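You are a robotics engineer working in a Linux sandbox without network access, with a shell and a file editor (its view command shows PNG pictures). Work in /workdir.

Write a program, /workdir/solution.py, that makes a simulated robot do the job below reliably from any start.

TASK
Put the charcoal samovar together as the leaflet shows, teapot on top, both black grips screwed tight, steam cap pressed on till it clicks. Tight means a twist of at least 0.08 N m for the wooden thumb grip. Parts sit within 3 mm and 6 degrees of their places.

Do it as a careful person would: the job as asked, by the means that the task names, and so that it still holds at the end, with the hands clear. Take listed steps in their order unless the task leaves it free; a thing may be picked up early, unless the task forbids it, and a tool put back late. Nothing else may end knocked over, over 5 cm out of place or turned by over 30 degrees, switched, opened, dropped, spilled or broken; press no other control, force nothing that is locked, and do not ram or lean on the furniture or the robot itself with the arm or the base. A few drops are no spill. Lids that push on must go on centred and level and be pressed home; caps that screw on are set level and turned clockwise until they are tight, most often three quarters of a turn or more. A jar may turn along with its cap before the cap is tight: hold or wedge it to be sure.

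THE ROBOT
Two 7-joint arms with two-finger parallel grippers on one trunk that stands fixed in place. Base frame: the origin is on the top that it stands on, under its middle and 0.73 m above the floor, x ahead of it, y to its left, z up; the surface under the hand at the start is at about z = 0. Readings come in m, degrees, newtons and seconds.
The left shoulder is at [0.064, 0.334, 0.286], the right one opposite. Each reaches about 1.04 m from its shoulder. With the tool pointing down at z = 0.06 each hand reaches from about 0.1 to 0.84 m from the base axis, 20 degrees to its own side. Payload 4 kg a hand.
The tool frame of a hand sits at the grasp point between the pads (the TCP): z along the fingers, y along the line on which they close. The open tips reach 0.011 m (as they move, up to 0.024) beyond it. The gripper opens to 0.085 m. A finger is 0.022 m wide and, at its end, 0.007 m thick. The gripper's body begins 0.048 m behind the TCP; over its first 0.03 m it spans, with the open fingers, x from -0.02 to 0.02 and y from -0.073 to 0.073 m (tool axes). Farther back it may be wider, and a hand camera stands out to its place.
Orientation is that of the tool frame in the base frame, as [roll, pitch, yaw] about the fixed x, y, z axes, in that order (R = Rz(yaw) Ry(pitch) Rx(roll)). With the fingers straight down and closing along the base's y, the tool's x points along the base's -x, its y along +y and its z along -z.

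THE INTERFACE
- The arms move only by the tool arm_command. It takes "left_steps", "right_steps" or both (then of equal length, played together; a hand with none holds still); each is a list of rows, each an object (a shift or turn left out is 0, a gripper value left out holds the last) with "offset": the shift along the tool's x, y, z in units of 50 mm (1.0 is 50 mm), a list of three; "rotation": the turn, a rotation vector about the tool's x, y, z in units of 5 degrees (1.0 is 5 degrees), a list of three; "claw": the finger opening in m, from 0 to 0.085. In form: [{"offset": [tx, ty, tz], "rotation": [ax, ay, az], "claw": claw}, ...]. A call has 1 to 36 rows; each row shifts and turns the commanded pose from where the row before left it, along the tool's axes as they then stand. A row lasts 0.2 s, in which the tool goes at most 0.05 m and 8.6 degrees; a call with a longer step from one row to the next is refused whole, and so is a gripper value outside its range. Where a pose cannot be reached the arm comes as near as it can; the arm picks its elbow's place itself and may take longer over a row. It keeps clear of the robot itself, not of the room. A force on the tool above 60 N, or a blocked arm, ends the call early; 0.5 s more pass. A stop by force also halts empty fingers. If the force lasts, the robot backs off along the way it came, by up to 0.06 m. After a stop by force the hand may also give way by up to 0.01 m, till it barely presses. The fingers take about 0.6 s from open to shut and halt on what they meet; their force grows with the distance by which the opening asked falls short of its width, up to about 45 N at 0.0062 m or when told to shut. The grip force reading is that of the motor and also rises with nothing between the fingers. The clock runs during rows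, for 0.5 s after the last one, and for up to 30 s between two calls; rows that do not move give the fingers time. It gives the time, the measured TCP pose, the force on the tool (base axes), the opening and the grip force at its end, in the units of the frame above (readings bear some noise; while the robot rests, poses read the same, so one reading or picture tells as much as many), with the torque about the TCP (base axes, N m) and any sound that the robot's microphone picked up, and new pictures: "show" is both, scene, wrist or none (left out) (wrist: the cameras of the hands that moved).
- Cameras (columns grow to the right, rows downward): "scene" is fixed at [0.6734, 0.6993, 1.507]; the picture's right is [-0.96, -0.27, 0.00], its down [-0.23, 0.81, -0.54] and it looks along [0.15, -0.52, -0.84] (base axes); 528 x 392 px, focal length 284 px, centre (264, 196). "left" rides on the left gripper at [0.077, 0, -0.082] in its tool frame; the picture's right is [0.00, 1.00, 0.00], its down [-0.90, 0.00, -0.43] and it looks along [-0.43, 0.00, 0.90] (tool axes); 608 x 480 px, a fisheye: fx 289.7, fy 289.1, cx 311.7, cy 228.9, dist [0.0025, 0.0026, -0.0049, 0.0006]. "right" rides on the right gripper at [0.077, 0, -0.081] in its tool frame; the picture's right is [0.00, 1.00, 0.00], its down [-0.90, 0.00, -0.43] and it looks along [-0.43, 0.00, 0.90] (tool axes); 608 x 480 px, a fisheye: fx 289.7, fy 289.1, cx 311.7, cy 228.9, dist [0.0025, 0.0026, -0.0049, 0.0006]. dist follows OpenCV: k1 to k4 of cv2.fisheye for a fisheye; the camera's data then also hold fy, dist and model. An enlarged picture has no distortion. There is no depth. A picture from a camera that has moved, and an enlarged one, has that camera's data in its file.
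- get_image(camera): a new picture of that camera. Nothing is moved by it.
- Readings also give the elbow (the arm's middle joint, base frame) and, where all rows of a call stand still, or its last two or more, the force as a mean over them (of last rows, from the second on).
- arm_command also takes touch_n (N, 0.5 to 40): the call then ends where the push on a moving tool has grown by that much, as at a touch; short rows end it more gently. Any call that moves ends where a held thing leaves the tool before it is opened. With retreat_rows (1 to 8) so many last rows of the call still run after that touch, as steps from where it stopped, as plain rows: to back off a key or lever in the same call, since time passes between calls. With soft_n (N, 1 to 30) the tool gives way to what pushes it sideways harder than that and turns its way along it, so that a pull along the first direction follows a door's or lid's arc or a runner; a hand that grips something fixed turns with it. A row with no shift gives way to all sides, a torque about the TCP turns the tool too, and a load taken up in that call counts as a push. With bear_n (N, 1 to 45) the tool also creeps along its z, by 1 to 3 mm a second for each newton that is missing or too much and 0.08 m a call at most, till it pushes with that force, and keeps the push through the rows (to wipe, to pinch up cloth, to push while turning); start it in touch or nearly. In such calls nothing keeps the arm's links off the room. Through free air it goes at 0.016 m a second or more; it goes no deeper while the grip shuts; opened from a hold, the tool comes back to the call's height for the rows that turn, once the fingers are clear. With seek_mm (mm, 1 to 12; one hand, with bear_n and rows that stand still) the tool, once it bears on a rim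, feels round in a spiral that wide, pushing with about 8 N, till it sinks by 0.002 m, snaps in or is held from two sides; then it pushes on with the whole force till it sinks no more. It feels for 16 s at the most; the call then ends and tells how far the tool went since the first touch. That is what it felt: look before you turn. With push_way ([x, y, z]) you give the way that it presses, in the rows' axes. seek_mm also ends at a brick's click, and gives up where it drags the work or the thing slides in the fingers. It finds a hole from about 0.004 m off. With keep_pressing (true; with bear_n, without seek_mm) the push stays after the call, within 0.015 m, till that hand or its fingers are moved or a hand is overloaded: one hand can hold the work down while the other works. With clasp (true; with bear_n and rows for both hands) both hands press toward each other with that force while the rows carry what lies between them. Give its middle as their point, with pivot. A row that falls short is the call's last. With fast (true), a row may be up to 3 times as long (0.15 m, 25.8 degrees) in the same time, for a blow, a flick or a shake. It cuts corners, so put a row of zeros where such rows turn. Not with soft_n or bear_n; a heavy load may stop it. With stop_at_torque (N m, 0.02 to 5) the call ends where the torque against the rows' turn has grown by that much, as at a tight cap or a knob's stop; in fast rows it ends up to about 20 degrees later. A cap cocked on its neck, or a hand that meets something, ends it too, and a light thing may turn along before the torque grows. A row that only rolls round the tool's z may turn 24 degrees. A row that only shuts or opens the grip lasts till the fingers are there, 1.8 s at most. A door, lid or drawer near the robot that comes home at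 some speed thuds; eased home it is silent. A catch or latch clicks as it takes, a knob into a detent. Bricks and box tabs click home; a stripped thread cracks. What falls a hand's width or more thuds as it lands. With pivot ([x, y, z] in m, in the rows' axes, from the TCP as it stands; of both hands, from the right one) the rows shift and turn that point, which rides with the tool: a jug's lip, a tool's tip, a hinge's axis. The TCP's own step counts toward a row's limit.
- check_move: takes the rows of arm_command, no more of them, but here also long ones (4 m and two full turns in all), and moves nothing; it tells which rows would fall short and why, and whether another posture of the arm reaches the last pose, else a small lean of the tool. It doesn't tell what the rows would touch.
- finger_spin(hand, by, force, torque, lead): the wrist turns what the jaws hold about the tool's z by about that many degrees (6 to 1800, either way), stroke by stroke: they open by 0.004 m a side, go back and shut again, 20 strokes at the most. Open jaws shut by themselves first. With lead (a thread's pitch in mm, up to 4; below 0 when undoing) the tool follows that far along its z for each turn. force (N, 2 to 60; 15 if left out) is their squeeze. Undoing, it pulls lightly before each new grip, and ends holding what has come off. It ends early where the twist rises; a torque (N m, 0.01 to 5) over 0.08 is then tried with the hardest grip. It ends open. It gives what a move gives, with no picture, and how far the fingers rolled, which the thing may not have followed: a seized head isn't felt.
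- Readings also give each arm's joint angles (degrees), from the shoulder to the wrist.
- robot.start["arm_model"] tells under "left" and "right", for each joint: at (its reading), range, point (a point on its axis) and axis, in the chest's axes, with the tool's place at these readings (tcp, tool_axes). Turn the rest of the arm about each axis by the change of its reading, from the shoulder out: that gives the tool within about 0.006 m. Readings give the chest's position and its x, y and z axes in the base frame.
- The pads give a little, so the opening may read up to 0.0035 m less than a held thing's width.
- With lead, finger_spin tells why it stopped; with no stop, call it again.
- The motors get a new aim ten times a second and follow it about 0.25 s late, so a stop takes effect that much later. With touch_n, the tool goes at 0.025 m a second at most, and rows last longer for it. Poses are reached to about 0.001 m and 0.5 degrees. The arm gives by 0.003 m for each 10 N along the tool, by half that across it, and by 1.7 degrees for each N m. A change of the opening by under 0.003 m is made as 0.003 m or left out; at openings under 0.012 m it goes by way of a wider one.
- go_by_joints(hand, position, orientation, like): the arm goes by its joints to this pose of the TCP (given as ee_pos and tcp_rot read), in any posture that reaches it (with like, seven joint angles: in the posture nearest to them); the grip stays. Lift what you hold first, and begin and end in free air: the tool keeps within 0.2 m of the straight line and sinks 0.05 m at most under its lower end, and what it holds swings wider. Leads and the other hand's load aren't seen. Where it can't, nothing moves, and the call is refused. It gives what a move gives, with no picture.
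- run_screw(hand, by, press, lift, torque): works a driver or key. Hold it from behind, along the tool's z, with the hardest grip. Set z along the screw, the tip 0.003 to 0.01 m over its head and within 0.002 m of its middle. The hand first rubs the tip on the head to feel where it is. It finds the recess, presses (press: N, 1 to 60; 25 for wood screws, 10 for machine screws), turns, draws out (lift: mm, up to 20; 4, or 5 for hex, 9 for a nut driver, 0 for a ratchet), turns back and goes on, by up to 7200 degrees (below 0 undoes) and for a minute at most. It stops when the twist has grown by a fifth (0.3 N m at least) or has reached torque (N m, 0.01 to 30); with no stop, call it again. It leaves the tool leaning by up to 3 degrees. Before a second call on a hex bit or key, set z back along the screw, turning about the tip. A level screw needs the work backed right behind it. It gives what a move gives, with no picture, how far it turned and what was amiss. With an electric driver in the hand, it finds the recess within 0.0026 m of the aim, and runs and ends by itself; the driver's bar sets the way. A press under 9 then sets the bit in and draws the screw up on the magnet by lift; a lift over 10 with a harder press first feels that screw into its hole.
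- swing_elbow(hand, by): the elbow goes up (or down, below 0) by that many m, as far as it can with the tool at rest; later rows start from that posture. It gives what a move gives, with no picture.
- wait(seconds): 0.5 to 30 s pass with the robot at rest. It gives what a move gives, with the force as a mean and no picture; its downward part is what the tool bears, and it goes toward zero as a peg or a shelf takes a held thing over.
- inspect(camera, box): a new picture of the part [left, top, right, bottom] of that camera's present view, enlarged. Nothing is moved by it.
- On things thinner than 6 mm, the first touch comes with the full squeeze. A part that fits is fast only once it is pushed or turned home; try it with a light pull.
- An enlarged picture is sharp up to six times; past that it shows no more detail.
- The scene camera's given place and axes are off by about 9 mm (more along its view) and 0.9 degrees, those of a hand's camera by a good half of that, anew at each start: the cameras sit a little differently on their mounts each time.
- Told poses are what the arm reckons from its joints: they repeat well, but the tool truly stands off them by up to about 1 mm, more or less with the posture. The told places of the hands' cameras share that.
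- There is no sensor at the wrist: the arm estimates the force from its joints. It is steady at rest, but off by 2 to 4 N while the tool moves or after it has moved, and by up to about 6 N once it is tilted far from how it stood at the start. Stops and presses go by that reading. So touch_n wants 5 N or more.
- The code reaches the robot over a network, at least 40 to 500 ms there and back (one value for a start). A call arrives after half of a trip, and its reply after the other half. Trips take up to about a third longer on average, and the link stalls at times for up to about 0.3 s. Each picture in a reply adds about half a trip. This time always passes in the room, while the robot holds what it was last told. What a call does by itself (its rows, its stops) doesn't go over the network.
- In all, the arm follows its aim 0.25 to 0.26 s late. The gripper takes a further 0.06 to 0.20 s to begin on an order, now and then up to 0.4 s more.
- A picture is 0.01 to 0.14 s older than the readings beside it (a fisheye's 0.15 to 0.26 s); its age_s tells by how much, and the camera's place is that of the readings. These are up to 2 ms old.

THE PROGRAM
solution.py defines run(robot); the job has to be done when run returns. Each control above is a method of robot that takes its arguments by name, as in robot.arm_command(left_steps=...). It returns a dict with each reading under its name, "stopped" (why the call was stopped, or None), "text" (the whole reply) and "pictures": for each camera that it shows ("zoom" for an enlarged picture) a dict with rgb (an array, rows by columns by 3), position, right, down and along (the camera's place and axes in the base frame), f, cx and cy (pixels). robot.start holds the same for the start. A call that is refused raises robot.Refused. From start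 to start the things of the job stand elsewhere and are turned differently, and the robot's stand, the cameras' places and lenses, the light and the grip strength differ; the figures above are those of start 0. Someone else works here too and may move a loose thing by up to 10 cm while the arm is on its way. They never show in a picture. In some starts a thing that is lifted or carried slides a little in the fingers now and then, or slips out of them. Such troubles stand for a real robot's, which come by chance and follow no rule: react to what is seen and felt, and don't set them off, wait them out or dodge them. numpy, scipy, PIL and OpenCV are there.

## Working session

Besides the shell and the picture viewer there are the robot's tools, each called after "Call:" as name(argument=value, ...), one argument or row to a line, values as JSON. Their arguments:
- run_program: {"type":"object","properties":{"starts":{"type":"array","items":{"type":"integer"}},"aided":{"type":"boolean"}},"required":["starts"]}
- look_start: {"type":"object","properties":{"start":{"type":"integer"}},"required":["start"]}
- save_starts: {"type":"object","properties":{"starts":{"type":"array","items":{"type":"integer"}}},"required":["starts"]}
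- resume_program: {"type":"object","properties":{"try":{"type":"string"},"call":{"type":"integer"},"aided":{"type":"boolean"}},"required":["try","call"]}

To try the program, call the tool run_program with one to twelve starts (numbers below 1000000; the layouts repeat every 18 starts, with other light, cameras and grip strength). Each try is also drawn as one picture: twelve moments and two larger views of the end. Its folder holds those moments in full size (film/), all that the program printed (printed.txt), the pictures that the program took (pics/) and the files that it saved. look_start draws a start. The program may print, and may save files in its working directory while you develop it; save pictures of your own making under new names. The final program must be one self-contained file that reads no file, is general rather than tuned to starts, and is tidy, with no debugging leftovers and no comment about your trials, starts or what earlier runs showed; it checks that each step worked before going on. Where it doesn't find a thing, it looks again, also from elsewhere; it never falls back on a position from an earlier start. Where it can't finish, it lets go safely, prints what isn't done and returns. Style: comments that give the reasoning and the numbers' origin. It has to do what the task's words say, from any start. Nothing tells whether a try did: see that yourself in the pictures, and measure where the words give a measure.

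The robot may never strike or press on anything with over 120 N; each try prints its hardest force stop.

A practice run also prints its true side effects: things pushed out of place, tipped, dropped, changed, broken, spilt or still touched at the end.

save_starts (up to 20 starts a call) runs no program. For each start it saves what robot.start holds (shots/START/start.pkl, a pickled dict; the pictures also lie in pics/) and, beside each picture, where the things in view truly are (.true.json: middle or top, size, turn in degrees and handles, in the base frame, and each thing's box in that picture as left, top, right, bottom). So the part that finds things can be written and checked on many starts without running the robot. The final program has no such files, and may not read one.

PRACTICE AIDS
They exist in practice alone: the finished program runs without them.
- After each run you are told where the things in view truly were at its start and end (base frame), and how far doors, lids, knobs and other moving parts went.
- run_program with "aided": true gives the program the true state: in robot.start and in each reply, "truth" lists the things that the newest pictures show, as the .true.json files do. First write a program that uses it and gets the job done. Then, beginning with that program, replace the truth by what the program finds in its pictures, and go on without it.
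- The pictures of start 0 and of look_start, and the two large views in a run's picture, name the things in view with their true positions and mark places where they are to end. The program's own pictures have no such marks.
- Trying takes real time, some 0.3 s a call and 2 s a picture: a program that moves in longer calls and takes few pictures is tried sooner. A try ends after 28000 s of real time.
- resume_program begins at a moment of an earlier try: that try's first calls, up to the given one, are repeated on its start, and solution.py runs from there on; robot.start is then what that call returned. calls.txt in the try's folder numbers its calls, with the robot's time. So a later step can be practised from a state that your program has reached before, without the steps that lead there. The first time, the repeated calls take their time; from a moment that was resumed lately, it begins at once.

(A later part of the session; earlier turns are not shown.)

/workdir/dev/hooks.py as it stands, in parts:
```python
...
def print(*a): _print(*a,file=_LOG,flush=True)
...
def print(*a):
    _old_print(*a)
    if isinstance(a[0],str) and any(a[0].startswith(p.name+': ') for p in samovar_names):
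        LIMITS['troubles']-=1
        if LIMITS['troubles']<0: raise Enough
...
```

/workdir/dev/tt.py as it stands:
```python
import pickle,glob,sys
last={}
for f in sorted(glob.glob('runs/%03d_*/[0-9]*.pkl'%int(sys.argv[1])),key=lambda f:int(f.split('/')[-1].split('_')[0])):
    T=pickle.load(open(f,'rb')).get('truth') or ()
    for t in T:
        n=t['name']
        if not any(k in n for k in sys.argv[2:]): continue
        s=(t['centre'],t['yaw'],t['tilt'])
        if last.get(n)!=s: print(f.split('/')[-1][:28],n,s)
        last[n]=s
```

```bash
cd /workdir; export OMP_NUM_THREADS=1; sed -i "s#'runs/%03d_\*/\[0-9\]\*.pkl'%int(sys.argv\[1\])#'runs/%s*/[0-9]*.pkl'%sys.argv[1]#" dev/tt.py; python dev/tt.py 035_start9 "tap key" "charcoal samovar" "ring cover" | cut -c1-200 | tail -32; python dev/tt.py 035_start17 "grip" | grep -v 0.79 | sed -n 1,30p | cut -c1-200; cat > solution.py <<'E'
def run(robot):
    s=robot.start
    print(s.get('text','')[:1500])
E
```

```text
003_samovar_body.pkl charcoal samovar ([0.447, -0.095, 0.112], -53.0, 0)
003_samovar_body.pkl tap key ([0.772, -0.311, 0.042], 44.0, 0)
003_samovar_body.pkl ring cover ([0.579, -0.285, 0.025], 118.0, 0)
036_held_tap_key.pkl tap key ([0.772, -0.311, 0.101], 44.0, 0)
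038_samovar_body.pkl tap key ([0.411, -0.159, 0.156], 127.0, 0)
041_held_tap_key.pkl tap key ([0.392, -0.137, 0.156], 127.0, 0)
042_tap_key.pkl tap key ([0.392, -0.137, 0.12], 127.0, 0)
046_held_ring_cover.pkl ring cover ([0.58, -0.284, 0.085], 118.0, 0)
048_samovar_body.pkl ring cover ([0.591, -0.116, 0.305], -53.0, 0)
053_held_ring_cover.pkl ring cover ([0.471, -0.077, 0.235], -52.0, 0)
054_ring_cover.pkl ring cover ([0.472, -0.076, 0.184], -52.0, 0)
065_samovar_body.pkl ring cover ([0.472, -0.076, 0.184], -54.0, 0)
075_right_thumb_grip.pkl ring cover ([0.472, -0.077, 0.184], -54.0, 0)
077_samovar_body.pkl charcoal samovar ([0.453, -0.098, 0.112], -52.0, 0)
077_samovar_body.pkl ring cover ([0.477, -0.079, 0.184], -61.0, 0)
078_samovar_body.pkl ring cover ([0.476, -0.079, 0.184], -51.0, 0)
087_held_steam_cap.pkl tap key ([0.456, -0.154, 0.023], 17.0, 79)
090_samovar_body.pkl ring cover ([0.476, -0.078, 0.184], -51.0, 0)
003_samovar_body.pkl wooden thumb grip ([0.54, -0.416, 0.013], 88.0, 180)
004_samovar_body.pkl wooden thumb grip ([0.54, -0.416, 0.013], 88.0, 180)
005_samovar_body.pkl wooden thumb grip ([0.54, -0.416, 0.013], 88.0, 180)
006_samovar_body.pkl wooden thumb grip ([0.54, -0.416, 0.013], 88.0, 180)
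008_samovar_body.pkl wooden thumb grip ([0.54, -0.416, 0.013], 88.0, 180)
009_samovar_body.pkl wooden thumb grip ([0.54, -0.416, 0.013], 88.0, 180)
010_samovar_body.pkl wooden thumb grip ([0.54, -0.416, 0.013], 88.0, 180)
011_samovar_body.pkl wooden thumb grip ([0.54, -0.416, 0.013], 88.0, 180)
016_spot.pkl wooden thumb grip ([0.54, -0.416, 0.013], 88.0, 180)
018_spot.pkl wooden thumb grip ([0.54, -0.416, 0.013], 88.0, 180)
020_spot.pkl wooden thumb grip ([0.54, -0.416, 0.013], 88.0, 180)
021_spot.pkl wooden thumb grip ([0.54, -0.416, 0.013], 88.0, 180)
022_spot.pkl wooden thumb grip ([0.54, -0.416, 0.013], 88.0, 180)
024_spot.pkl wooden thumb grip ([0.54, -0.416, 0.013], 88.0, 180)
026_spot.pkl wooden thumb grip ([0.54, -0.416, 0.013], 88.0, 180)
027_spot.pkl wooden thumb grip ([0.54, -0.416, 0.013], 88.0, 180)
029_spot.pkl wooden thumb grip ([0.54, -0.416, 0.013], 88.0, 180)
031_spot.pkl wooden thumb grip ([0.54, -0.416, 0.013], 88.0, 180)
036_spot.pkl wooden thumb grip ([0.54, -0.416, 0.013], 88.0, 180)
039_spot.pkl wooden thumb grip ([0.54, -0.416, 0.013], 88.0, 180)
040_spot.pkl wooden thumb grip ([0.54, -0.416, 0.013], 88.0, 180)
042_spot.pkl wooden thumb grip ([0.54, -0.416, 0.013], 88.0, 180)
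061_spot.pkl wooden thumb grip ([0.54, -0.416, 0.013], 88.0, 180)
062_spot.pkl wooden thumb grip ([0.54, -0.416, 0.013], 88.0, 180)
063_spot.pkl wooden thumb grip ([0.54, -0.416, 0.013], 88.0, 180)
064_spot.pkl wooden thumb grip ([0.54, -0.416, 0.013], 88.0, 180)
065_spot.pkl wooden thumb grip ([0.54, -0.416, 0.013], 88.0, 180)
066_spot.pkl wooden thumb grip ([0.54, -0.416, 0.013], 88.0, 180)
067_spot.pkl wooden thumb grip ([0.54, -0.416, 0.013], 88.0, 180)
069_spot.pkl wooden thumb grip ([0.54, -0.416, 0.013], 88.0, 180)
```

Call:
resume_program(
  try="035_start9",
  call=274,
)

```text
start 9: the program ran to its end; ended at 572 s after 0 calls; force stops 1, the hardest at 60 N; side effects: sv knob1 is still touched; picture: runs/036_start9/film.png
truly, at the start (base frame, m): charcoal samovar middle [0.447, -0.095, 0.112], turned -53.0 degrees; tap key middle [0.772, -0.311, 0.042], turned 44.0 degrees; ring cover middle [0.579, -0.285, 0.025], turned 118.0 degrees; chimney damper middle [0.725, -0.132, 0.025], turned -107.0 degrees; teapot crown middle [0.482, 0.186, 0.03], turned -140.0 degrees; brewing teapot middle [0.194, 0.135, 0.045], turned -166.0 degrees; leaf infuser middle [0.298, -0.01, 0.031], turned 63.0 degrees; teapot cover middle [0.228, 0.304, 0.027], turned 139.0 degrees; wooden thumb grip middle [0.849, -0.246, 0.025], turned 0.0 degrees; wooden thumb grip middle [0.71, -0.379, 0.025], turned -103.0 degrees; steam cap middle [0.632, -0.021, 0.021], turned -56.0 degrees; samovar board middle [0.469, -0.053, 0.018], turned 136.0 degrees; samovar leaflet middle [0.429, -0.472, 0.133], turned 135.0 degrees
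truly, at the end (base frame, m): charcoal samovar middle [0.452, -0.097, 0.112], turned -52.0 degrees; tap key middle [0.456, -0.154, 0.023], turned 16.0 degrees; ring cover middle [0.475, -0.078, 0.188], turned -61.0 degrees; chimney damper middle [0.725, -0.132, 0.025], turned -107.0 degrees; teapot crown middle [0.483, 0.187, 0.03], turned -140.0 degrees; brewing teapot middle [0.194, 0.135, 0.045], turned -166.0 degrees; leaf infuser middle [0.298, -0.01, 0.031], turned 63.0 degrees; teapot cover middle [0.228, 0.304, 0.027], turned 139.0 degrees; wooden thumb grip middle [0.502, -0.125, 0.203], turned -2.0 degrees; wooden thumb grip middle [0.449, -0.029, 0.197], turned -104.0 degrees; steam cap middle [0.632, -0.021, 0.021], turned -56.0 degrees; samovar board middle [0.469, -0.053, 0.018], turned 136.0 degrees; samovar leaflet middle [0.429, -0.472, 0.133], turned 135.0 degrees
time: 571.7
left_ee_pos: [0.4432, 0.5119, 0.371]
left_tcp_rot: [179.8, 0.2, 24.8]
left_ft_force: [0.4, -1.2, 0.7]
left_ft_torque: [0.02, 0.0, -0.08]
left_opening: 0.0851
left_gripper_force: 0.1
left_joint angles: [-15.9, 15.2, 13.5, 77.1, -3.7, 88.3, 4.3]
left_elbow: [0.1661, 0.366, 0.6911]
right_ee_pos: [0.5038, -0.1267, 0.2189]
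right_tcp_rot: [-178.9, 0.6, 121.5]
right_ft_force: [2.8, -3.4, -0.7]
right_ft_torque: [0.06, 0.03, -0.17]
right_opening: 0.0226
right_gripper_force: 26.9
right_joint angles: [5.5, 33.0, -32.0, 83.4, 18.5, 69.8, 81.4]
right_elbow: [0.2861, -0.315, 0.6401]
chest position: [0.0, -0.0001, 0.2858]
chest axes: [[1.0, 0.0, 0.0], [0.0, 1.0, 0.0], [0.0, 0.0, 1.0]]
stops so far: 1, the hardest at 60 N
stopped: the force on the tool passed its limit at 60 N (the readings are from after the stop); the commanded pose is now the measured one
fingers rolled: 2.0
strokes: 1
```

```bash
cd /workdir && wc -l dev/src/*.py && ls dev && ls runs | tail -20
```

```text
   124 dev/src/10_math.py
   136 dev/src/20_shape.py
   116 dev/src/30_parts.py
    53 dev/src/35_hand.py
   144 dev/src/40_fit.py
    70 dev/src/45_search.py
    71 dev/src/47_rough.py
   182 dev/src/50_arm.py
   180 dev/src/60_scene.py
   125 dev/src/65_eyes.py
   204 dev/src/67_find.py
   182 dev/src/70_plan.py
   145 dev/src/80_handle.py
   229 dev/src/90_job.py
  1961 total
build.sh
dim.py
dv.py
e1.py
e2.py
e3.py
e4.py
e5.py
e6.py
e7.py
e8.py
e_elbow.py
ed.py
hooks.py
k.py
lg.sh
lim.py
models0.py
rect.py
resume.sh
sheet.py
src
st.py
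t1.py
t10.py
t11.py
t12.py
t13.py
t14.py
t15.py
t16.py
t17.py
t2.py
t20.py
t21.py
t22.py
t23.py
t24.py
t25.py
t26.py
t27.py
t3.py
t30.py
t4.py
t5.py
t6.py
t7.py
t8.py
t9.py
tab.py
trace.py
truthscene.py
tt.py
xlib.py
023_start2
023_start4
024_start4
025_start4
026_start4
027_start4
028_start4
029_start4
030_start4
031_start3
031_start8
032_start8
033_start0
034_start2
034_start8
035_start13
035_start17
035_start5
035_start9
036_start9
```

```bash
cd /workdir && cat dev/src/90_job.py
```

```text
# ---------------------------------------------------------------- the job

STROKE = 150 * DEG  # half a turn less 30 degrees always fits into the wrist's range one way round or the other
GRIP_WIDTH = 23 * MM


class Job(Handler):
    def __init__(self, robot):
        super().__init__(robot)
        self.strokes = dict.fromkeys(self.grips, 0)  # how many each grip has been given since it was set on its stud
        self.cap_clicked = False

    def misfit(self, part, pose):
        """How far a pose is off the part's seat: sideways and upward (m), and its tilt or wrong turn (radians)."""
        seat = nearest(part.seats(), pose)
        error = inverse(seat) @ pose
        angle = angle_between(error[:3, 2], Z) if part.round else np.linalg.norm(rotation_vector(error))
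        return apart(pose[:3, 3], seat[:3, 3]), error[2, 3], angle

    def verify(self, arm, part):
        """Measures a part that has been let go on its seat, from two sides. It counts as mounted if it sits well."""
        part.mounted, radius = False, part.shape.radius + 15 * MM
        views = [arm.look(part.middle, radius)]
        for _ in range(3):
            self.vantage(part.middle, 0.15 + radius, radius, [arm], views)
            views.append(arm.look(part.middle, radius))
            pose = part.pose if part.round else self.spun(part, views[-2:], part.pose, 30)
            match = self.refit(part, views[-2:], pose, spread(3, 3, 3, 0 if part.round else 3), 8 * MM)
            if match.share > THERE:
                break
        else:
            part.forget()
            raise Trouble("it is not seen on its seat")
        part.pose = match.pose
        aside, up, angle = self.misfit(part, match.pose)
        # The task allows 3 mm and 6 degrees. Two thirds of that are aimed at, to leave room for the measurement's error.
        slack = 2 / 3 if part.placings < 3 else 1
        # A part that has yet to be screwed or pressed home may stand high and lean.
        off = max(aside, -up, up - part.proud) / (3 * MM), angle / ((14 if part.proud else 6) * DEG)
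        if max(off) > slack:
            raise Trouble(f"it sits {aside / MM:.1f} mm aside, {up / MM:.1f} mm high and {angle / DEG:.0f} degrees askew")
        part.pose, part.mounted = upright(match.pose, part.due()[2, 3]), True

    def bring(self, part):
        """Takes a part to its seat, or to a place on the board from where it can be taken better."""
        if part.pose is None:
            self.find([part], part.last_seen)
        if part.pose is None:
            raise Stuck(f"the {part.name} is not found")
        arm, target = self.take(part)
        if not target.is_seat:
            self.set_down(arm, target)
            return
        self.check_seat(arm)
        arm.clicked = False
        self.put(arm, self.seat_target(part))
        if part is self.cap:
            # Pushed this far it stands firm. It would slide between the pads at 15 N, before it clicks.
            arm.command([{}] * 5, bear_n=11)
            self.cap_clicked = arm.clicked
        self.let_go(arm)
        self.strokes[part], part.placings, part.pose = 0, part.placings + 1, raised(part.pose, -part.drop)
        self.verify(arm, part)

    def doubt(self, arm, part):
        """The fingers did not meet a part where it should sit, so it is looked at again."""
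        self.let_go(arm)
        self.verify(arm, part)
        raise Trouble("the fingers missed it")

    def stand_over(self, point, yaws, sweep=0.0):
        """Brings an upright hand over point, in that one of its yaws(arm) from which it can best roll by sweep."""
        choices = [(arm.strain(tool_pose(point, yaw - np.linspace(0, sweep, 12))).mean()
                    + 2 * apart(arm.pose[:3, 3], point), arm, tool_pose(point, yaw))
                   for arm in self.arms for yaw in yaws(arm)]
        for cost, arm, tool in sorted(choices, key=lambda choice: choice[0]):
            if np.isfinite(cost) and self.reach(arm, raised(tool, 45 * MM), [tool]):
                return arm, tool
        raise Trouble("neither hand can stand upright over it")

    def straddle(self, grip, sweep):
        """Lowers open fingers round a thumb grip, to close along the cover's rim and on the grip's due place.

        Each pinch then also turns the cover back to the body's heading.
        """
        axis, due = self.body.pose[:3, 3], grip.due()[:3, 3]
        radial = heading(due - axis)
        point = due + (apart(grip.pose[:3, 3], axis) - apart(due, axis)) * level(radial)
        point += (11 * MM + tip_reach(GRIP_WIDTH)) * Z  # the tips reach down to where the grip's head begins
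        arm, tool = self.stand_over(point, lambda arm: (radial, radial + np.pi), sweep)
        arm.fingers(GRIP_WIDTH + 14 * MM + 2 * apart(grip.pose[:3, 3], due))
        if arm.sink(tool, 30 * MM, 0, 5 * MM, TOUCH + 3):
            raise Trouble("the fingers met something on the way down")
        return arm, tool

    def screw(self, grip):
        """Turns a thumb grip clockwise until it has twice withstood 0.13 N m, which is well over the 0.08 asked for."""
        arm, tool = self.straddle(grip, STROKE)
        # The thread takes three turns. The first two and a half are run in quickly, with a light pinch.
        while self.strokes[grip] < 6:
            arm.fingers(GRIP_WIDTH - 3 * MM)
            if arm.opening < GRIP_WIDTH - 2.5 * MM:
                self.doubt(arm, grip)
            arm.roll(STROKE)
            self.strokes[grip] += 1
            arm.fingers(GRIP_WIDTH + 8 * MM)
            arm.roll(-STROKE)
            arm.slide(tool)
        stops = 0
        for _ in range(24):
            # Short calls from the same pose keep the hand from wandering off with the cover once the grip is tight.
            tight = arm.note(self.robot.finger_spin(hand=arm.side, by=60, force=20, torque=0.13, lead=0.7))
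            stops = stops + 1 if tight else 0
            arm.slide(tool)
            if stops == 2:
                break
        else:
            raise Trouble("it does not get tight")
        self.let_go(arm)
        self.measure_again(self.cover)
        # Off the wrist's axis, the twist that was felt may have been that of pushing the samovar about.
        if apart(grip.pose[:3, 3], tool[:3, 3]) > 4 * MM:
            raise Trouble("the samovar has shifted under the hand")

    def press(self, cap):
        """Presses the steam cap with the shut finger tips, 5 N harder each time, until it clicks."""
        point = carry(cap.pose, (cap.shape.high[2] + tip_reach(0)) * Z)
        # The arm yields away from its shoulder as it presses, so the tips' long side is laid that way.
        arm, tool = self.stand_over(point, lambda arm: [heading(point - arm.shoulder)])
        arm.fingers(0)
        arm.clicked = False
        if not arm.sink(tool, 30 * MM, -4 * MM, 1.5 * MM, TOUCH):
            self.doubt(arm, cap)
        for force in range(10, 50, 5):
            if not arm.clicked:
                arm.command([{}] * 5, bear_n=force)
        self.cap_clicked = arm.clicked
        arm.slide(raised(tool, 45 * MM))
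        arm.fingers(OPEN)
        if not self.cap_clicked:
            cap.mounted = False
            raise Trouble("it does not click")

    def measure_again(self, part):
        """Measures the body, and then the place and turn of a part on it."""
        wide = self.keep_track_of_body()[1]
        radius = part.shape.radius + 15 * MM
        view = self.vantage(part.middle, 0.13 + radius, radius).look(part.middle, radius)
        if not self.check_standing(part, [wide, view], 5 * MM, 40):
            raise Trouble(f"the {part.name} is not seen on its seat")

    def true_up(self, part, limit):
        """Measures the turn of a part on its seat, and turns it back by a light pinch if that is over limit."""
        for _ in range(4):
            self.measure_again(part)
            error = heading((inverse(part.pose) @ nearest(part.seats(), part.pose))[:3, 0])
            if abs(error) < limit:
                return
            plan = self.plan_for(part, self.seat_target(part))
            tool = part.pose @ plan.grasp if plan else None
            if plan and self.reach(plan.arm, raised(tool, HOVER), [tool]):
                self.pinch(part, plan, plan.width - 3 * MM)
                plan.arm.slide(part.pose @ turn(Z * error) @ plan.grasp)
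                self.let_go(plan.arm)
        print(f"The {part.name} may be turned by {error / DEG:.0f} degrees.")

    def advance(self, part):
        """Does the next thing that the part needs."""
        if not part.mounted:
            self.bring(part)
            return
        if part in self.grips:
            self.screw(part)
        if part is self.cap:
            if not self.cap_clicked:
                self.press(part)
            # Screwing may have turned the cover. At 55 mm from its axis, each degree puts the grips 1 mm off.
            self.true_up(self.cover, 1.2 * DEG)
        if part is self.parts[-1]:
            # The key rolls in its socket when the body is jolted, and the teapot may have been brushed.
            for other in (self.pot, self.key):
                self.true_up(other, 3 * DEG)
        part.done = True

    def persist(self, name, step, finished):
        """Repeats a step until it is finished. After a trouble the hands are freed and the body is looked at."""
        troubled = False
        for attempt in range(14):
            if attempt % 5 == 0:  # what could not be reached then may be reached from another side now
                self.refused.clear()
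            try:
                if troubled:
                    for arm in self.arms:
                        self.free_hand(arm)
                    if self.leaflet.pose is not None:
                        self.keep_track_of_body()
                troubled = False
                step()
                if finished():
                    return
            except (Trouble, self.robot.Refused) as trouble:
                print(f"{name}: {trouble}")
                troubled = True
        raise Stuck(f"{name}: given up")

    def assemble(self):
        self.step_back()
        self.persist("first look", self.get_bearings, lambda: True)
        self.persist("search", lambda: self.find([*self.parts, self.peg]), lambda: True)
        for part in self.parts:
            self.persist(part.name, lambda: self.advance(part), lambda: part.done)


def run(robot):
    job = Job(robot)
    try:
        job.assemble()
    except (Stuck, Trouble, robot.Refused) as trouble:
        print(trouble)
    for arm in job.arms:
        try:
            job.free_hand(arm)
            job.go_home(arm)
        except (Trouble, robot.Refused) as trouble:
            print(trouble)
    missing = [part.name for part in job.parts if not part.done]
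    print("Not done: " + ", ".join(missing) if missing else "The samovar is put together.")
```

```bash
cd /workdir && cat dev/src/80_handle.py
```

```text
# ---------------------------------------------------------------- taking a part and putting it down

TOUCH = 7  # N: the force reading is off by up to 4 N while the tool moves


class Handler(Planner):
    def approach(self, part):
        """Brings a hand over the part. Returns a plan that still suits the part as it is seen from there."""
        for attempt in range(6):
            plan, planned = self.plan(part), part.pose
            tool = planned @ plan.grasp
            if not self.reach(plan.arm, raised(tool, HOVER), [tool]):
                self.refused.append((plan.arm, tool))
                continue
            self.examine(plan.arm, part)
            if alike(planned, part.pose, (3 + attempt) * MM, (5 + 2 * attempt) * DEG):
                return plan
        raise Trouble("no grasp works out")

    def pinch(self, part, plan, opening):
        """Lowers the hand from over its grasp, and shuts it on the part."""
        arm, tool = plan.arm, part.pose @ plan.grasp
        arm.fingers(plan.width + SPARE)
        if arm.sink(tool, HOVER - 15 * MM, 0, 5 * MM, TOUCH + 3):
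            if arm.pose[2, 3] > tool[2, 3] + 3 * MM:
                self.refused.append((arm, tool))
                raise Trouble("the fingers met something on the way down")
            arm.slide(raised(arm.pose, 1.5 * MM))
        arm.fingers(opening)
        # The pads give, so the opening may read up to 3.5 mm under the width.
        if not max(plan.width - 4 * MM, 1 * MM) < arm.opening < plan.width + 2 * MM:
            raise Trouble("the fingers did not close on it")

    def take(self, part):
        """Picks the part up. Returns the arm, and the target that the grasp was chosen for."""
        plan = self.approach(part)
        arm = plan.arm
        self.pinch(part, plan, 0)
        arm.load, arm.held = part, inverse(arm.pose) @ part.pose
        arm.slide(raised(arm.pose, HOVER), 15 * MM)
        self.check_load(arm)
        return arm, plan.target

    def let_go(self, arm, spare=SEAT_SPARE):
        """Opens the fingers a little, rises clear and opens them wide."""
        if arm.load:
            arm.load.pose = arm.pose @ arm.held
        arm.load = None
        arm.fingers(arm.opening + spare)
        arm.slide(raised(arm.pose, HOVER))
        arm.fingers(OPEN)

    def tool_for(self, arm, target):
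        tool = self.placing(arm, arm.load, inverse(arm.held), arm.opening, target)[1]
        if tool is None:
            raise Trouble("the hand cannot bring it to its place as it is held")
        return tool

    def stop_beside(self, arm, over, mouth, radius):
        """Takes the load beside the tool pose over, to where the camera sees past it and steeply down on mouth."""
        view = View(arm.lens)
        view.told = view.camera = MOUNT
        hide_hand(view, arm.opening)
        view.free[covered(view, [carry(inverse(MOUNT) @ arm.held, cloud) for cloud in arm.load.shape.clouds], 8)] = 0
        steps = np.arange(-0.14, 0.15, 0.02)
        offsets = np.stack(np.meshgrid(steps, steps, [0, 0.03, 0.07]), -1).reshape(-1, 3)
        stops = shift(offsets) @ over
        eyes = (stops @ MOUNT)[:, :3, 3]
        rings = mouth + np.concatenate([r * level(np.arange(12) * 30 * DEG) for r in (radius / 3, radius)])
        shown = view.sees(view.project(carry(inverse(stops), rings))).mean(1)
        cost = (5 * (1 - shown) + (angle_between(eyes - mouth, Z) / (35 * DEG)) ** 2
                + 5 * np.linalg.norm(offsets, axis=1) + arm.strain(stops))
        clear = (stops[k] for k in np.argsort(cost) if np.isfinite(cost[k])
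                 and self.gap(np.linspace(mouth + 0.03 * unit(eyes[k] - mouth), eyes[k], 25), self.things()) > 8 * MM
                 and self.gap(arm.bulk(stops[k]), self.things()) > 12 * MM)
        if not any(self.reach(arm, stop, [over]) for stop in itertools.islice(clear, 3)):
            raise Trouble("no way leads to its place")

    def check_seat(self, arm):
        """Measures the load's seat with the camera that also measures the load, so that its errors cancel."""
        part = arm.load
        over = raised(self.tool_for(arm, self.seat_target(part)), part.entry + ABOVE)
        mouth, radius = carry(part.seats()[0], part.entry * Z), part.shape.high[1] + 12 * MM
        self.stop_beside(arm, over, mouth, radius - 8 * MM)
        # From so near, the handles hardly show, so the body's heading is taken as known.
        wide = self.check_body(arm, 0.2)[1]
        mouth = carry(part.seats()[0], part.entry * Z)
        # The body is measured alone here, as the cover has 0.5 mm of play on it.
        turning, alone = (0.2, True) if part.host is self.body else (24, False)
        if not self.check_standing(part.host, [arm.look(mouth, radius), wide], 5 * MM, turning, alone):
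            raise Trouble(f"the {part.host.name} is no longer where it was")

    def line_up(self, arm, target, watch):
        """Brings the load to just over the target, and again if it has slid on the way. Returns the tool's goal."""
        for _ in range(3):
            held, tool = arm.held, self.tool_for(arm, target)
            if not self.reach(arm, raised(tool, target.entry + ABOVE), [tool]):
                self.refused.append((arm, tool))
                continue
            if watch:
                self.check_load(arm)
            if alike(held, arm.held, 4 * MM, 4 * DEG):
                return nearest(tools_at(target, inverse(arm.held)[None])[0], tool)
        raise Trouble("it does not get in line with its place")

    def put(self, arm, target, watch=True):
        """Lowers the load until it touches. If it catches on a rim, it is lifted and tried again a little aside."""
        for offset in [np.zeros(3)] * 2 + list(0.9 * MM * level(np.arange(4) * 90 * DEG)):
            tool = shift(offset) @ self.line_up(arm, target, watch)
            # Heights are good to 1 mm on a seat. A harder push would drag the part aside, as the arm yields.
            arm.sink(tool, target.entry + 8 * MM, 0 if target.drop else -1.5 * MM, 2 * MM, TOUCH)
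            if arm.pose[2, 3] - tool[2, 3] < (arm.load.proud + 2 * MM if target.is_seat else 6 * MM):
                return
            arm.slide(raised(tool, target.entry + ABOVE))
        raise Trouble("it does not go in")

    def set_down(self, arm, target, watch=True):
        """Leaves the load at a place of rest, and looks how it has settled there."""
        part = arm.load
        self.put(arm, target, watch)
        self.let_go(arm, target.spare)
        part.pose = raised(part.pose, -target.drop)
        self.examine(arm, part)

    def free_hand(self, arm):
        """Leaves the hand empty, open and in free air, whatever it was doing."""
        part = arm.load
        if part:
            arm.slide(raised(arm.pose, 30 * MM))
            part.pose = arm.pose @ arm.held
        if part and arm.opening < 1 * MM:
            part.forget()
            arm.load = None
        if arm.load:
            targets = (self.rest_target(part, tilt * DEG) for tilt in range(0, 181, 15))
            fitting = (target for target in targets
                       if self.placing(arm, part, inverse(arm.held), arm.opening, target)[1] is not None)
            target = next(fitting, None)
            if not target:
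                raise Trouble("there is no place to put it down")
            self.set_down(arm, target, watch=False)
        if arm.opening < OPEN - 3 * MM:
            self.let_go(arm)
```

```bash
cd /workdir && cat dev/src/10_math.py dev/src/30_parts.py dev/src/35_hand.py
```

```text
import contextlib
import functools
import itertools
from collections import namedtuple

import cv2
import numpy as np
from scipy.optimize import least_squares
from scipy.spatial.transform import Rotation

MM = 0.001
DEG = np.pi / 180
X, Y, Z = np.eye(3)


class Trouble(Exception):
    """A step did not go as planned; another look and another attempt may mend it."""


class Stuck(Exception):
    """All that might have mended it has been tried."""


# ---------------------------------------------------------------- rigid motions (4 x 4 matrices, metres, radians)

def unit(v):
    v = np.asarray(v, float)
    return v / (np.linalg.norm(v, axis=-1, keepdims=True) + 1e-12)


def frame(rotation=np.eye(3), position=(0, 0, 0)):
    """A pose, or a stack of poses if either argument is a stack."""
    pose = np.zeros(np.broadcast_shapes(np.shape(rotation)[:-2], np.shape(position)[:-1]) + (4, 4))
    pose[..., :3, :3], pose[..., :3, 3], pose[..., 3, 3] = rotation, position, 1
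    return pose


def shift(v):
    return frame(position=v)


def turn(vector):
    return frame(Rotation.from_rotvec(vector).as_matrix())


def raised(pose, height):
    return shift(np.multiply.outer(height, Z)) @ pose


def inverse(pose):
    return np.linalg.inv(pose)


def carry(pose, points):
    """Points as moved by a pose, or by each of a stack of poses."""
    if pose.ndim > 2:
        return np.asarray(points) @ pose[..., :3, :3].swapaxes(-1, -2) + pose[..., None, :3, 3]
    return np.asarray(points) @ pose[:3, :3].T + pose[:3, 3]


def nudge(x):
    """The small motion with shift x[:3] and rotation vector x[3:6]."""
    return frame(cv2.Rodrigues(np.asarray(x[3:6], float))[0], x[:3])


def rotation_vector(pose):
    return Rotation.from_matrix(pose[..., :3, :3]).as_rotvec()


def swing(a, b):
    """The smallest turn that takes direction a to direction b."""
    axis = np.cross(a, b)
    if np.linalg.norm(axis) < 1e-9:
        axis = np.cross(a, X if abs(a[0]) < 0.9 else Y)
    return turn(unit(axis) * angle_between(a, b))


def angle_between(a, b):
    return np.arccos(np.clip((unit(a) * unit(b)).sum(-1), -1, 1))


def heading(v):
    return np.arctan2(v[..., 1], v[..., 0])


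def level(angle):
    return np.stack([np.cos(angle), np.sin(angle), np.zeros_like(angle)], -1)


def wrap(angle):
    return (angle + np.pi) % (2 * np.pi) - np.pi


def standing(position, yaw=0.0):
    return shift(position) @ turn(np.multiply.outer(yaw, Z))


def spins(count):
    """Turns about z that divide the full circle evenly."""
    return standing((0, 0, 0), np.arange(count) * 2 * np.pi / count)


def is_flat(pose):
    return abs(pose[2, 2]) > np.cos(0.1 * DEG)


def alike(a, b, distance, angle):
    return np.linalg.norm(a[:3, 3] - b[:3, 3]) < distance and np.linalg.norm(rotation_vector(inverse(a) @ b)) < angle


def nearest(poses, pose):
    return poses[np.abs(poses - pose).sum((1, 2)).argmin()]


def upright(pose, height):
    """The pose stood straight, with its origin at that height."""
    return standing((*pose[:2, 3], height), heading(pose[:3, 0]))


def apart(a, b):
    """The distance of two places as seen from above."""
    return np.linalg.norm((np.asarray(a) - b)[..., :2], axis=-1)




# ---------------------------------------------------------------- the samovar set (mm, measured from pictures)

BOARD_TOP = 12 * MM
BOARD_HALF = np.array([460, 165]) * MM

# An upright stretch, on the part's axis or x beside it, that the pads may pinch in any of turns about it.
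Hold = namedtuple("Hold", "low high width turns x", defaults=[spins(24), 0])


class Thing:
    """Something on the table. pose (foot of its axis, z up along it) is None until it has been found."""

    def __init__(self, name, shape, pose=None):
        self.name, self.shape, self.pose = name, shape, pose
        self.round, self.large = len(shape.pieces) == 1, shape.radius > 50 * MM
        self.turns = spins(1)  # the turns about its axis in which it is as good as in any other
        self.members = {self}  # the things that its shape takes in

    @property
    def middle(self):
        return carry(self.pose, self.shape.middle)


class Part(Thing):
    """A loose part and where it belongs: at seat in its host's axes, in any of turns about its own axis.

    It first meets the host entry mm above that and is let go drop mm above it. A part that has to be screwed or
    pressed home comes to rest proud mm above its seat at first.
    """

    def __init__(self, name, shape, holds, host, seat, entry, turns=spins(24), drop=0, proud=0):
        super().__init__(name, shape)
        self.holds, self.host, self.seat, self.turns = holds, host, shift(np.array(seat) * MM), turns
        self.entry, self.drop, self.proud = entry * MM, drop * MM, proud * MM
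        self.mounted = self.done = False  # it is on its seat; it is also fastened there, if it has to be
        self.last_seen, self.placings = None, 0

    def forget(self):
        self.last_seen, self.pose, self.mounted, self.done = self.middle, None, False, False

    def due(self):
        """Where it belongs if every part under it sits exactly."""
        return (self.host.due() if isinstance(self.host, Part) else self.host.pose) @ self.seat

    def seats(self):
        """Its places on the host as that stands. A round host may stand in any turn, so the body's heading counts."""
        footing = self.host.pose
        if self.host.round:
            footing = standing(footing[:3, 3], heading(self.due()[:3, 0]))
        return footing @ self.seat @ self.turns


def samovar_set():
    """The body, and the loose parts in the leaflet's order. The tap points along -y, the handles lie on the x axis."""
    body = Thing("samovar body", Shape(
        [lathe([67.8, 85, 71.4, 85, 71.4, 152, 73.4, 153.5, 71.9, 165, 67.8, 165]),
         lathe([15.8, 60, 19, 60, 19, 200, 15.8, 200]),
         lathe([0, 70, 11, 70, 11, 98, 7.2, 98, 6.1, 96.8, 6.1, 76, 0, 76], (0, -100, 0)),
         rod((98, -23.7, 145), (98, 23.7, 145), 7.1), rod((-98, -23.7, 145), (-98, 23.7, 145), 7.1)],
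        [lathe([0, 48, 40, 50, 58, 60, 68, 74, 71, 85, 67.8, 85, 55, 66, 0, 62]),
         rod((0, -70, 84), (0, -91, 84), 6.3), *bent_rod([(0, -109, 82), (0, -122, 82), (0, -128, 77), (0, -130, 60)], 4.6)],
        blocks=[block((-52, -52, 0), (52, 52, 50)), block((66, -30, 120), (102, 30, 146)),
                block((-102, -30, 120), (-66, 30, 146))]))
    bow = [lathe([4.45, 0, 5.7, -2.17, 8.2, -2.17, 9.45, 0, 8.2, 2.17, 5.7, 2.17], at, Y)
           for at in ((-8, 0, 38), (8, 0, 38), (0, 0, 50))]
    key = Part("tap key", Shape([lathe([0, 0, 4, 0, 5.5, 1.5, 5.5, 20, 9, 20, 9, 24, 4, 24, 4, 32, 0, 32]), *bow],
                                blunt=65),
               [Hold(53, 59, 4.3, spins(2)), Hold(36, 40, 34.9, spins(4)[1::2])],
               body, (0, -100, 78), 20, spins(2))
    studs = [lathe([0, 11, 2.4, 11, 2.4, 18.6, 1.5, 19.4, 0, 19.4], (x, 0, 0)) for x in (-55, 55)]
    vent = lathe([0, 11, 4.2, 11, 4.2, 18.8, 0, 18.8], (0, -55, 0))
    cover = Part("ring cover", Shape([lathe([19.8, 5.5, 65.4, 5.5, 65.4, 0, 67.3, 0, 67.3, 5.5, 74, 5.5, 74, 8.5,
                                             60, 11.6, 25, 11.6, 25, 25.6, 19.8, 25.6]), *studs, vent]),
                 [Hold(13, 25.6, 50)], body, (0, 0, 159.5), 36, spins(1))
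    grips = [Part(f"{side} thumb grip", Shape([lathe([2.75, 0, 8, 0, 6.3, 6, 10.7, 11, 11.5, 21, 8, 25.1, 0, 26,
                                                      0, 10, 2.75, 10])]),
                  [Hold(14, 21.1, 23)], cover, (x, 0, 11.6), 7.8, proud=2) for side, x in (("left", -55), ("right", 55))]
    cap = Part("steam cap", Shape([lathe([5.3, 0, 8, 0, 8, 14, 5, 17, 0, 17, 0, 12, 4.5, 12, 4.5, 1])]),
               [Hold(0, 14, 16)], cover, (0, -55, 11.6), 7.2, proud=5)
    damper = Part("chimney damper", Shape([lathe([0, 0, 14.2, 0, 15.2, 1, 15.2, 8, 18.5, 8, 18.5, 11, 7, 11, 7, 23,
                                                  5, 25, 0, 25])]),
                  [Hold(11, 23, 14), Hold(8, 11, 37)], body, (0, 0, 192), 8)
    crown = Part("teapot crown", Shape([lathe([20.4, 0, 23.5, 0, 23.5, 18, 29, 30, 29, 46, 25.7, 46, 25.05, 40,
                                               20.4, 40])]),
                 [Hold(30, 46, 58)], body, (0, 0, 185), 18)
    handle = [(x, 0, z) for x, z in ((-35, 50), (-55.4, 54.7), (-63.5, 52.5), (-68.4, 45.3), (-68.1, 33.4), (-62, 25.3),
                                     (-39, 21.6))]
    spout = [(41, 0, 26.7), (56, 0, 34.3), (62.4, 0, 54.3), (70, 0, 62)]
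    pot = Part("brewing teapot", Shape([lathe([0, 0, 24, 0, 24, 4, 30, 10, 39.3, 20, 42.7, 27, 43.4, 34, 42.2, 41,
                                               37.3, 48, 33.4, 53.5, 26, 59, 26, 64, 21.9, 64, 21.9, 57, 34, 45, 38.5, 33,
                                               35, 21, 24, 9, 0, 5])],
                                       bent_rod(handle, 4.6) + bent_rod(spout, 5.1)),
               [Hold(21, 31, 9.5, spins(2)[1:], -60)], crown, (0, 0, 40), 6, spins(1))
    infuser = Part("leaf infuser", Shape([lathe([0, 0, 18.8, 0, 20.8, 2, 20.8, 35, 25.5, 35, 25.5, 37, 18.1, 37,
                                                 18.1, 3, 0, 3])]),
                   [Hold(35, 37, 51), Hold(2, 30, 41.6)], pot, (0, 0, 29), 35, drop=5)
    lid = Part("teapot cover", Shape([lathe([0, 0, 16.5, 0, 17.7, 1.2, 17.7, 7, 25.5, 7, 25.5, 10, 7, 16, 7, 26,
                                             4, 29, 0, 29])]),
               [Hold(16, 26, 14), Hold(7, 10, 51)], infuser, (0, 0, 30), 7)
    return body, [key, cover, *grips, cap, damper, crown, pot, infuser, lid]


BOARD_CORNERS = np.array([(-460, -165, 12), (460, -165, 12), (460, 165, 12), (-460, 165, 12)])
LEAFLET_CORNERS = np.array([(-210, 0, 5), (210, 0, 5), (210, 153, 264.5), (-210, 153, 264.5)])


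def furnishings():
    """The board, the wooden peg that stands on it, and the leaflet; origins lie on the table, x along the long side."""
    board = Shape(wires=list(zip(BOARD_CORNERS, np.roll(BOARD_CORNERS, 1, 0))),
                  blocks=[block(BOARD_CORNERS[0] * (1, 1, 0), BOARD_CORNERS[2])])
    peg = Shape([lathe([0, 0, 12, 0, 12, 24, 7.1, 24, 6.1, 23, 6.1, 4, 0, 4])])
    leaflet = Shape(wires=list(zip(LEAFLET_CORNERS, np.roll(LEAFLET_CORNERS, 1, 0))),
                    blocks=[block((-214, -0.5, 0), (214, 40, 305), shift(5 * MM * Z) @ turn(-X * 30.5 * DEG))])
    return Thing("board", board), Thing("peg", peg), Thing("leaflet", leaflet)


# ---------------------------------------------------------------- the hand's outline (tool axes)

OPEN = 0.085
DOWN = turn(Y * np.pi)
MOUNT = frame(np.column_stack([Y, unit([-0.9028, 0, -0.43]), unit([-0.43, 0, 0.9028])]), (0.0769, 0, -0.0818))
PAD_HALF, PAD_LENGTH = 11 * MM, 37.5 * MM


def tip_reach(opening):
    """How far the finger tips stand beyond the TCP: the pads swing on 57 mm links, from 11 mm (open) to 24 mm."""
    return np.sqrt(0.05715 ** 2 - (opening / 2 - 0.0049) ** 2) - 0.0326


def hand_bars(opening):
    """The hand as bars, in mm: the two ends (y, z) of the middle line, half the width, and the span in x."""
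    face, tip = opening / 2 / MM, tip_reach(opening) / MM
    joint, elbow = (face + 8, tip - 45), (face + 26, tip - 50)
    finger = [((face + 3.3, tip), (face + 3.3, tip - 37.5), 3.3, -11, 11),
              ((face + 10, tip - 6), (face + 10, tip - 42), 3.5, -7.5, 7.5),
              ((face + 7, tip - 38), (12.7, -80), 7, -19, 19),
              (joint, (face + 32, tip - 50), 7, -13.5, 13.5),
              (elbow, (63, -108 + 1.4 * tip), 7, -14, 14)]
    mirrored = [((-a[0], a[1]), (-b[0], b[1]), *rest) for a, b, *rest in finger]
    return finger + mirrored + [((0, -46), (0, -78), 27, -17, 17), ((0, -78), (0, -140), 40, -36, 36)]


# The wrist, the camera, and the block on the other side.
UNSEEN_BARS = [((0, -140), (0, -300), 43, -43, 43), ((0, -72), (0, -126), 20, 36, 90), ((0, -78), (0, -140), 16, -52, -36)]


def bar_points(bar, gap):
    """Points on a bar's surface, at most gap (mm) apart."""
    a, b, half, x0, x1 = np.array(bar[0], float), np.array(bar[1], float), *bar[2:]
    counts = [int(size / gap) + 2 for size in (np.linalg.norm(b - a), 2 * half, x1 - x0)]
    grid = np.stack(np.meshgrid(*[np.linspace(0, 1, n) for n in counts]), -1).reshape(-1, 3)
    s, t, u = grid[((grid == 0) | (grid == 1)).any(1)].T
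    flat = a + s[:, None] * (b - a) + (2 * t[:, None] - 1) * half * (unit(b - a) @ [[0, 1], [-1, 0]])
    return np.column_stack([x0 + u * (x1 - x0), flat]) * MM


@functools.lru_cache(64)
def hand_points(opening, gap):
    """Points on the hand's surface: gap (mm) apart on the fingers, twice that on the bulkier pieces behind them."""
    return np.concatenate([bar_points(bar, gap if bar[2] < 10 else 2 * gap) for bar in hand_bars(opening) + UNSEEN_BARS])


def tip_points(opening):
    """Points on the pads' ends, where a grasp is tightest; the inner ones keep 1.5 mm off what is pinched."""
    across = np.linspace(-PAD_HALF, PAD_HALF, 9)
    return np.array([(x, side * (opening / 2 + depth * MM), tip_reach(opening))
                     for side in (-1, 1) for depth, xs in ((1.5, across), (6.6, across[::8])) for x in xs])
```

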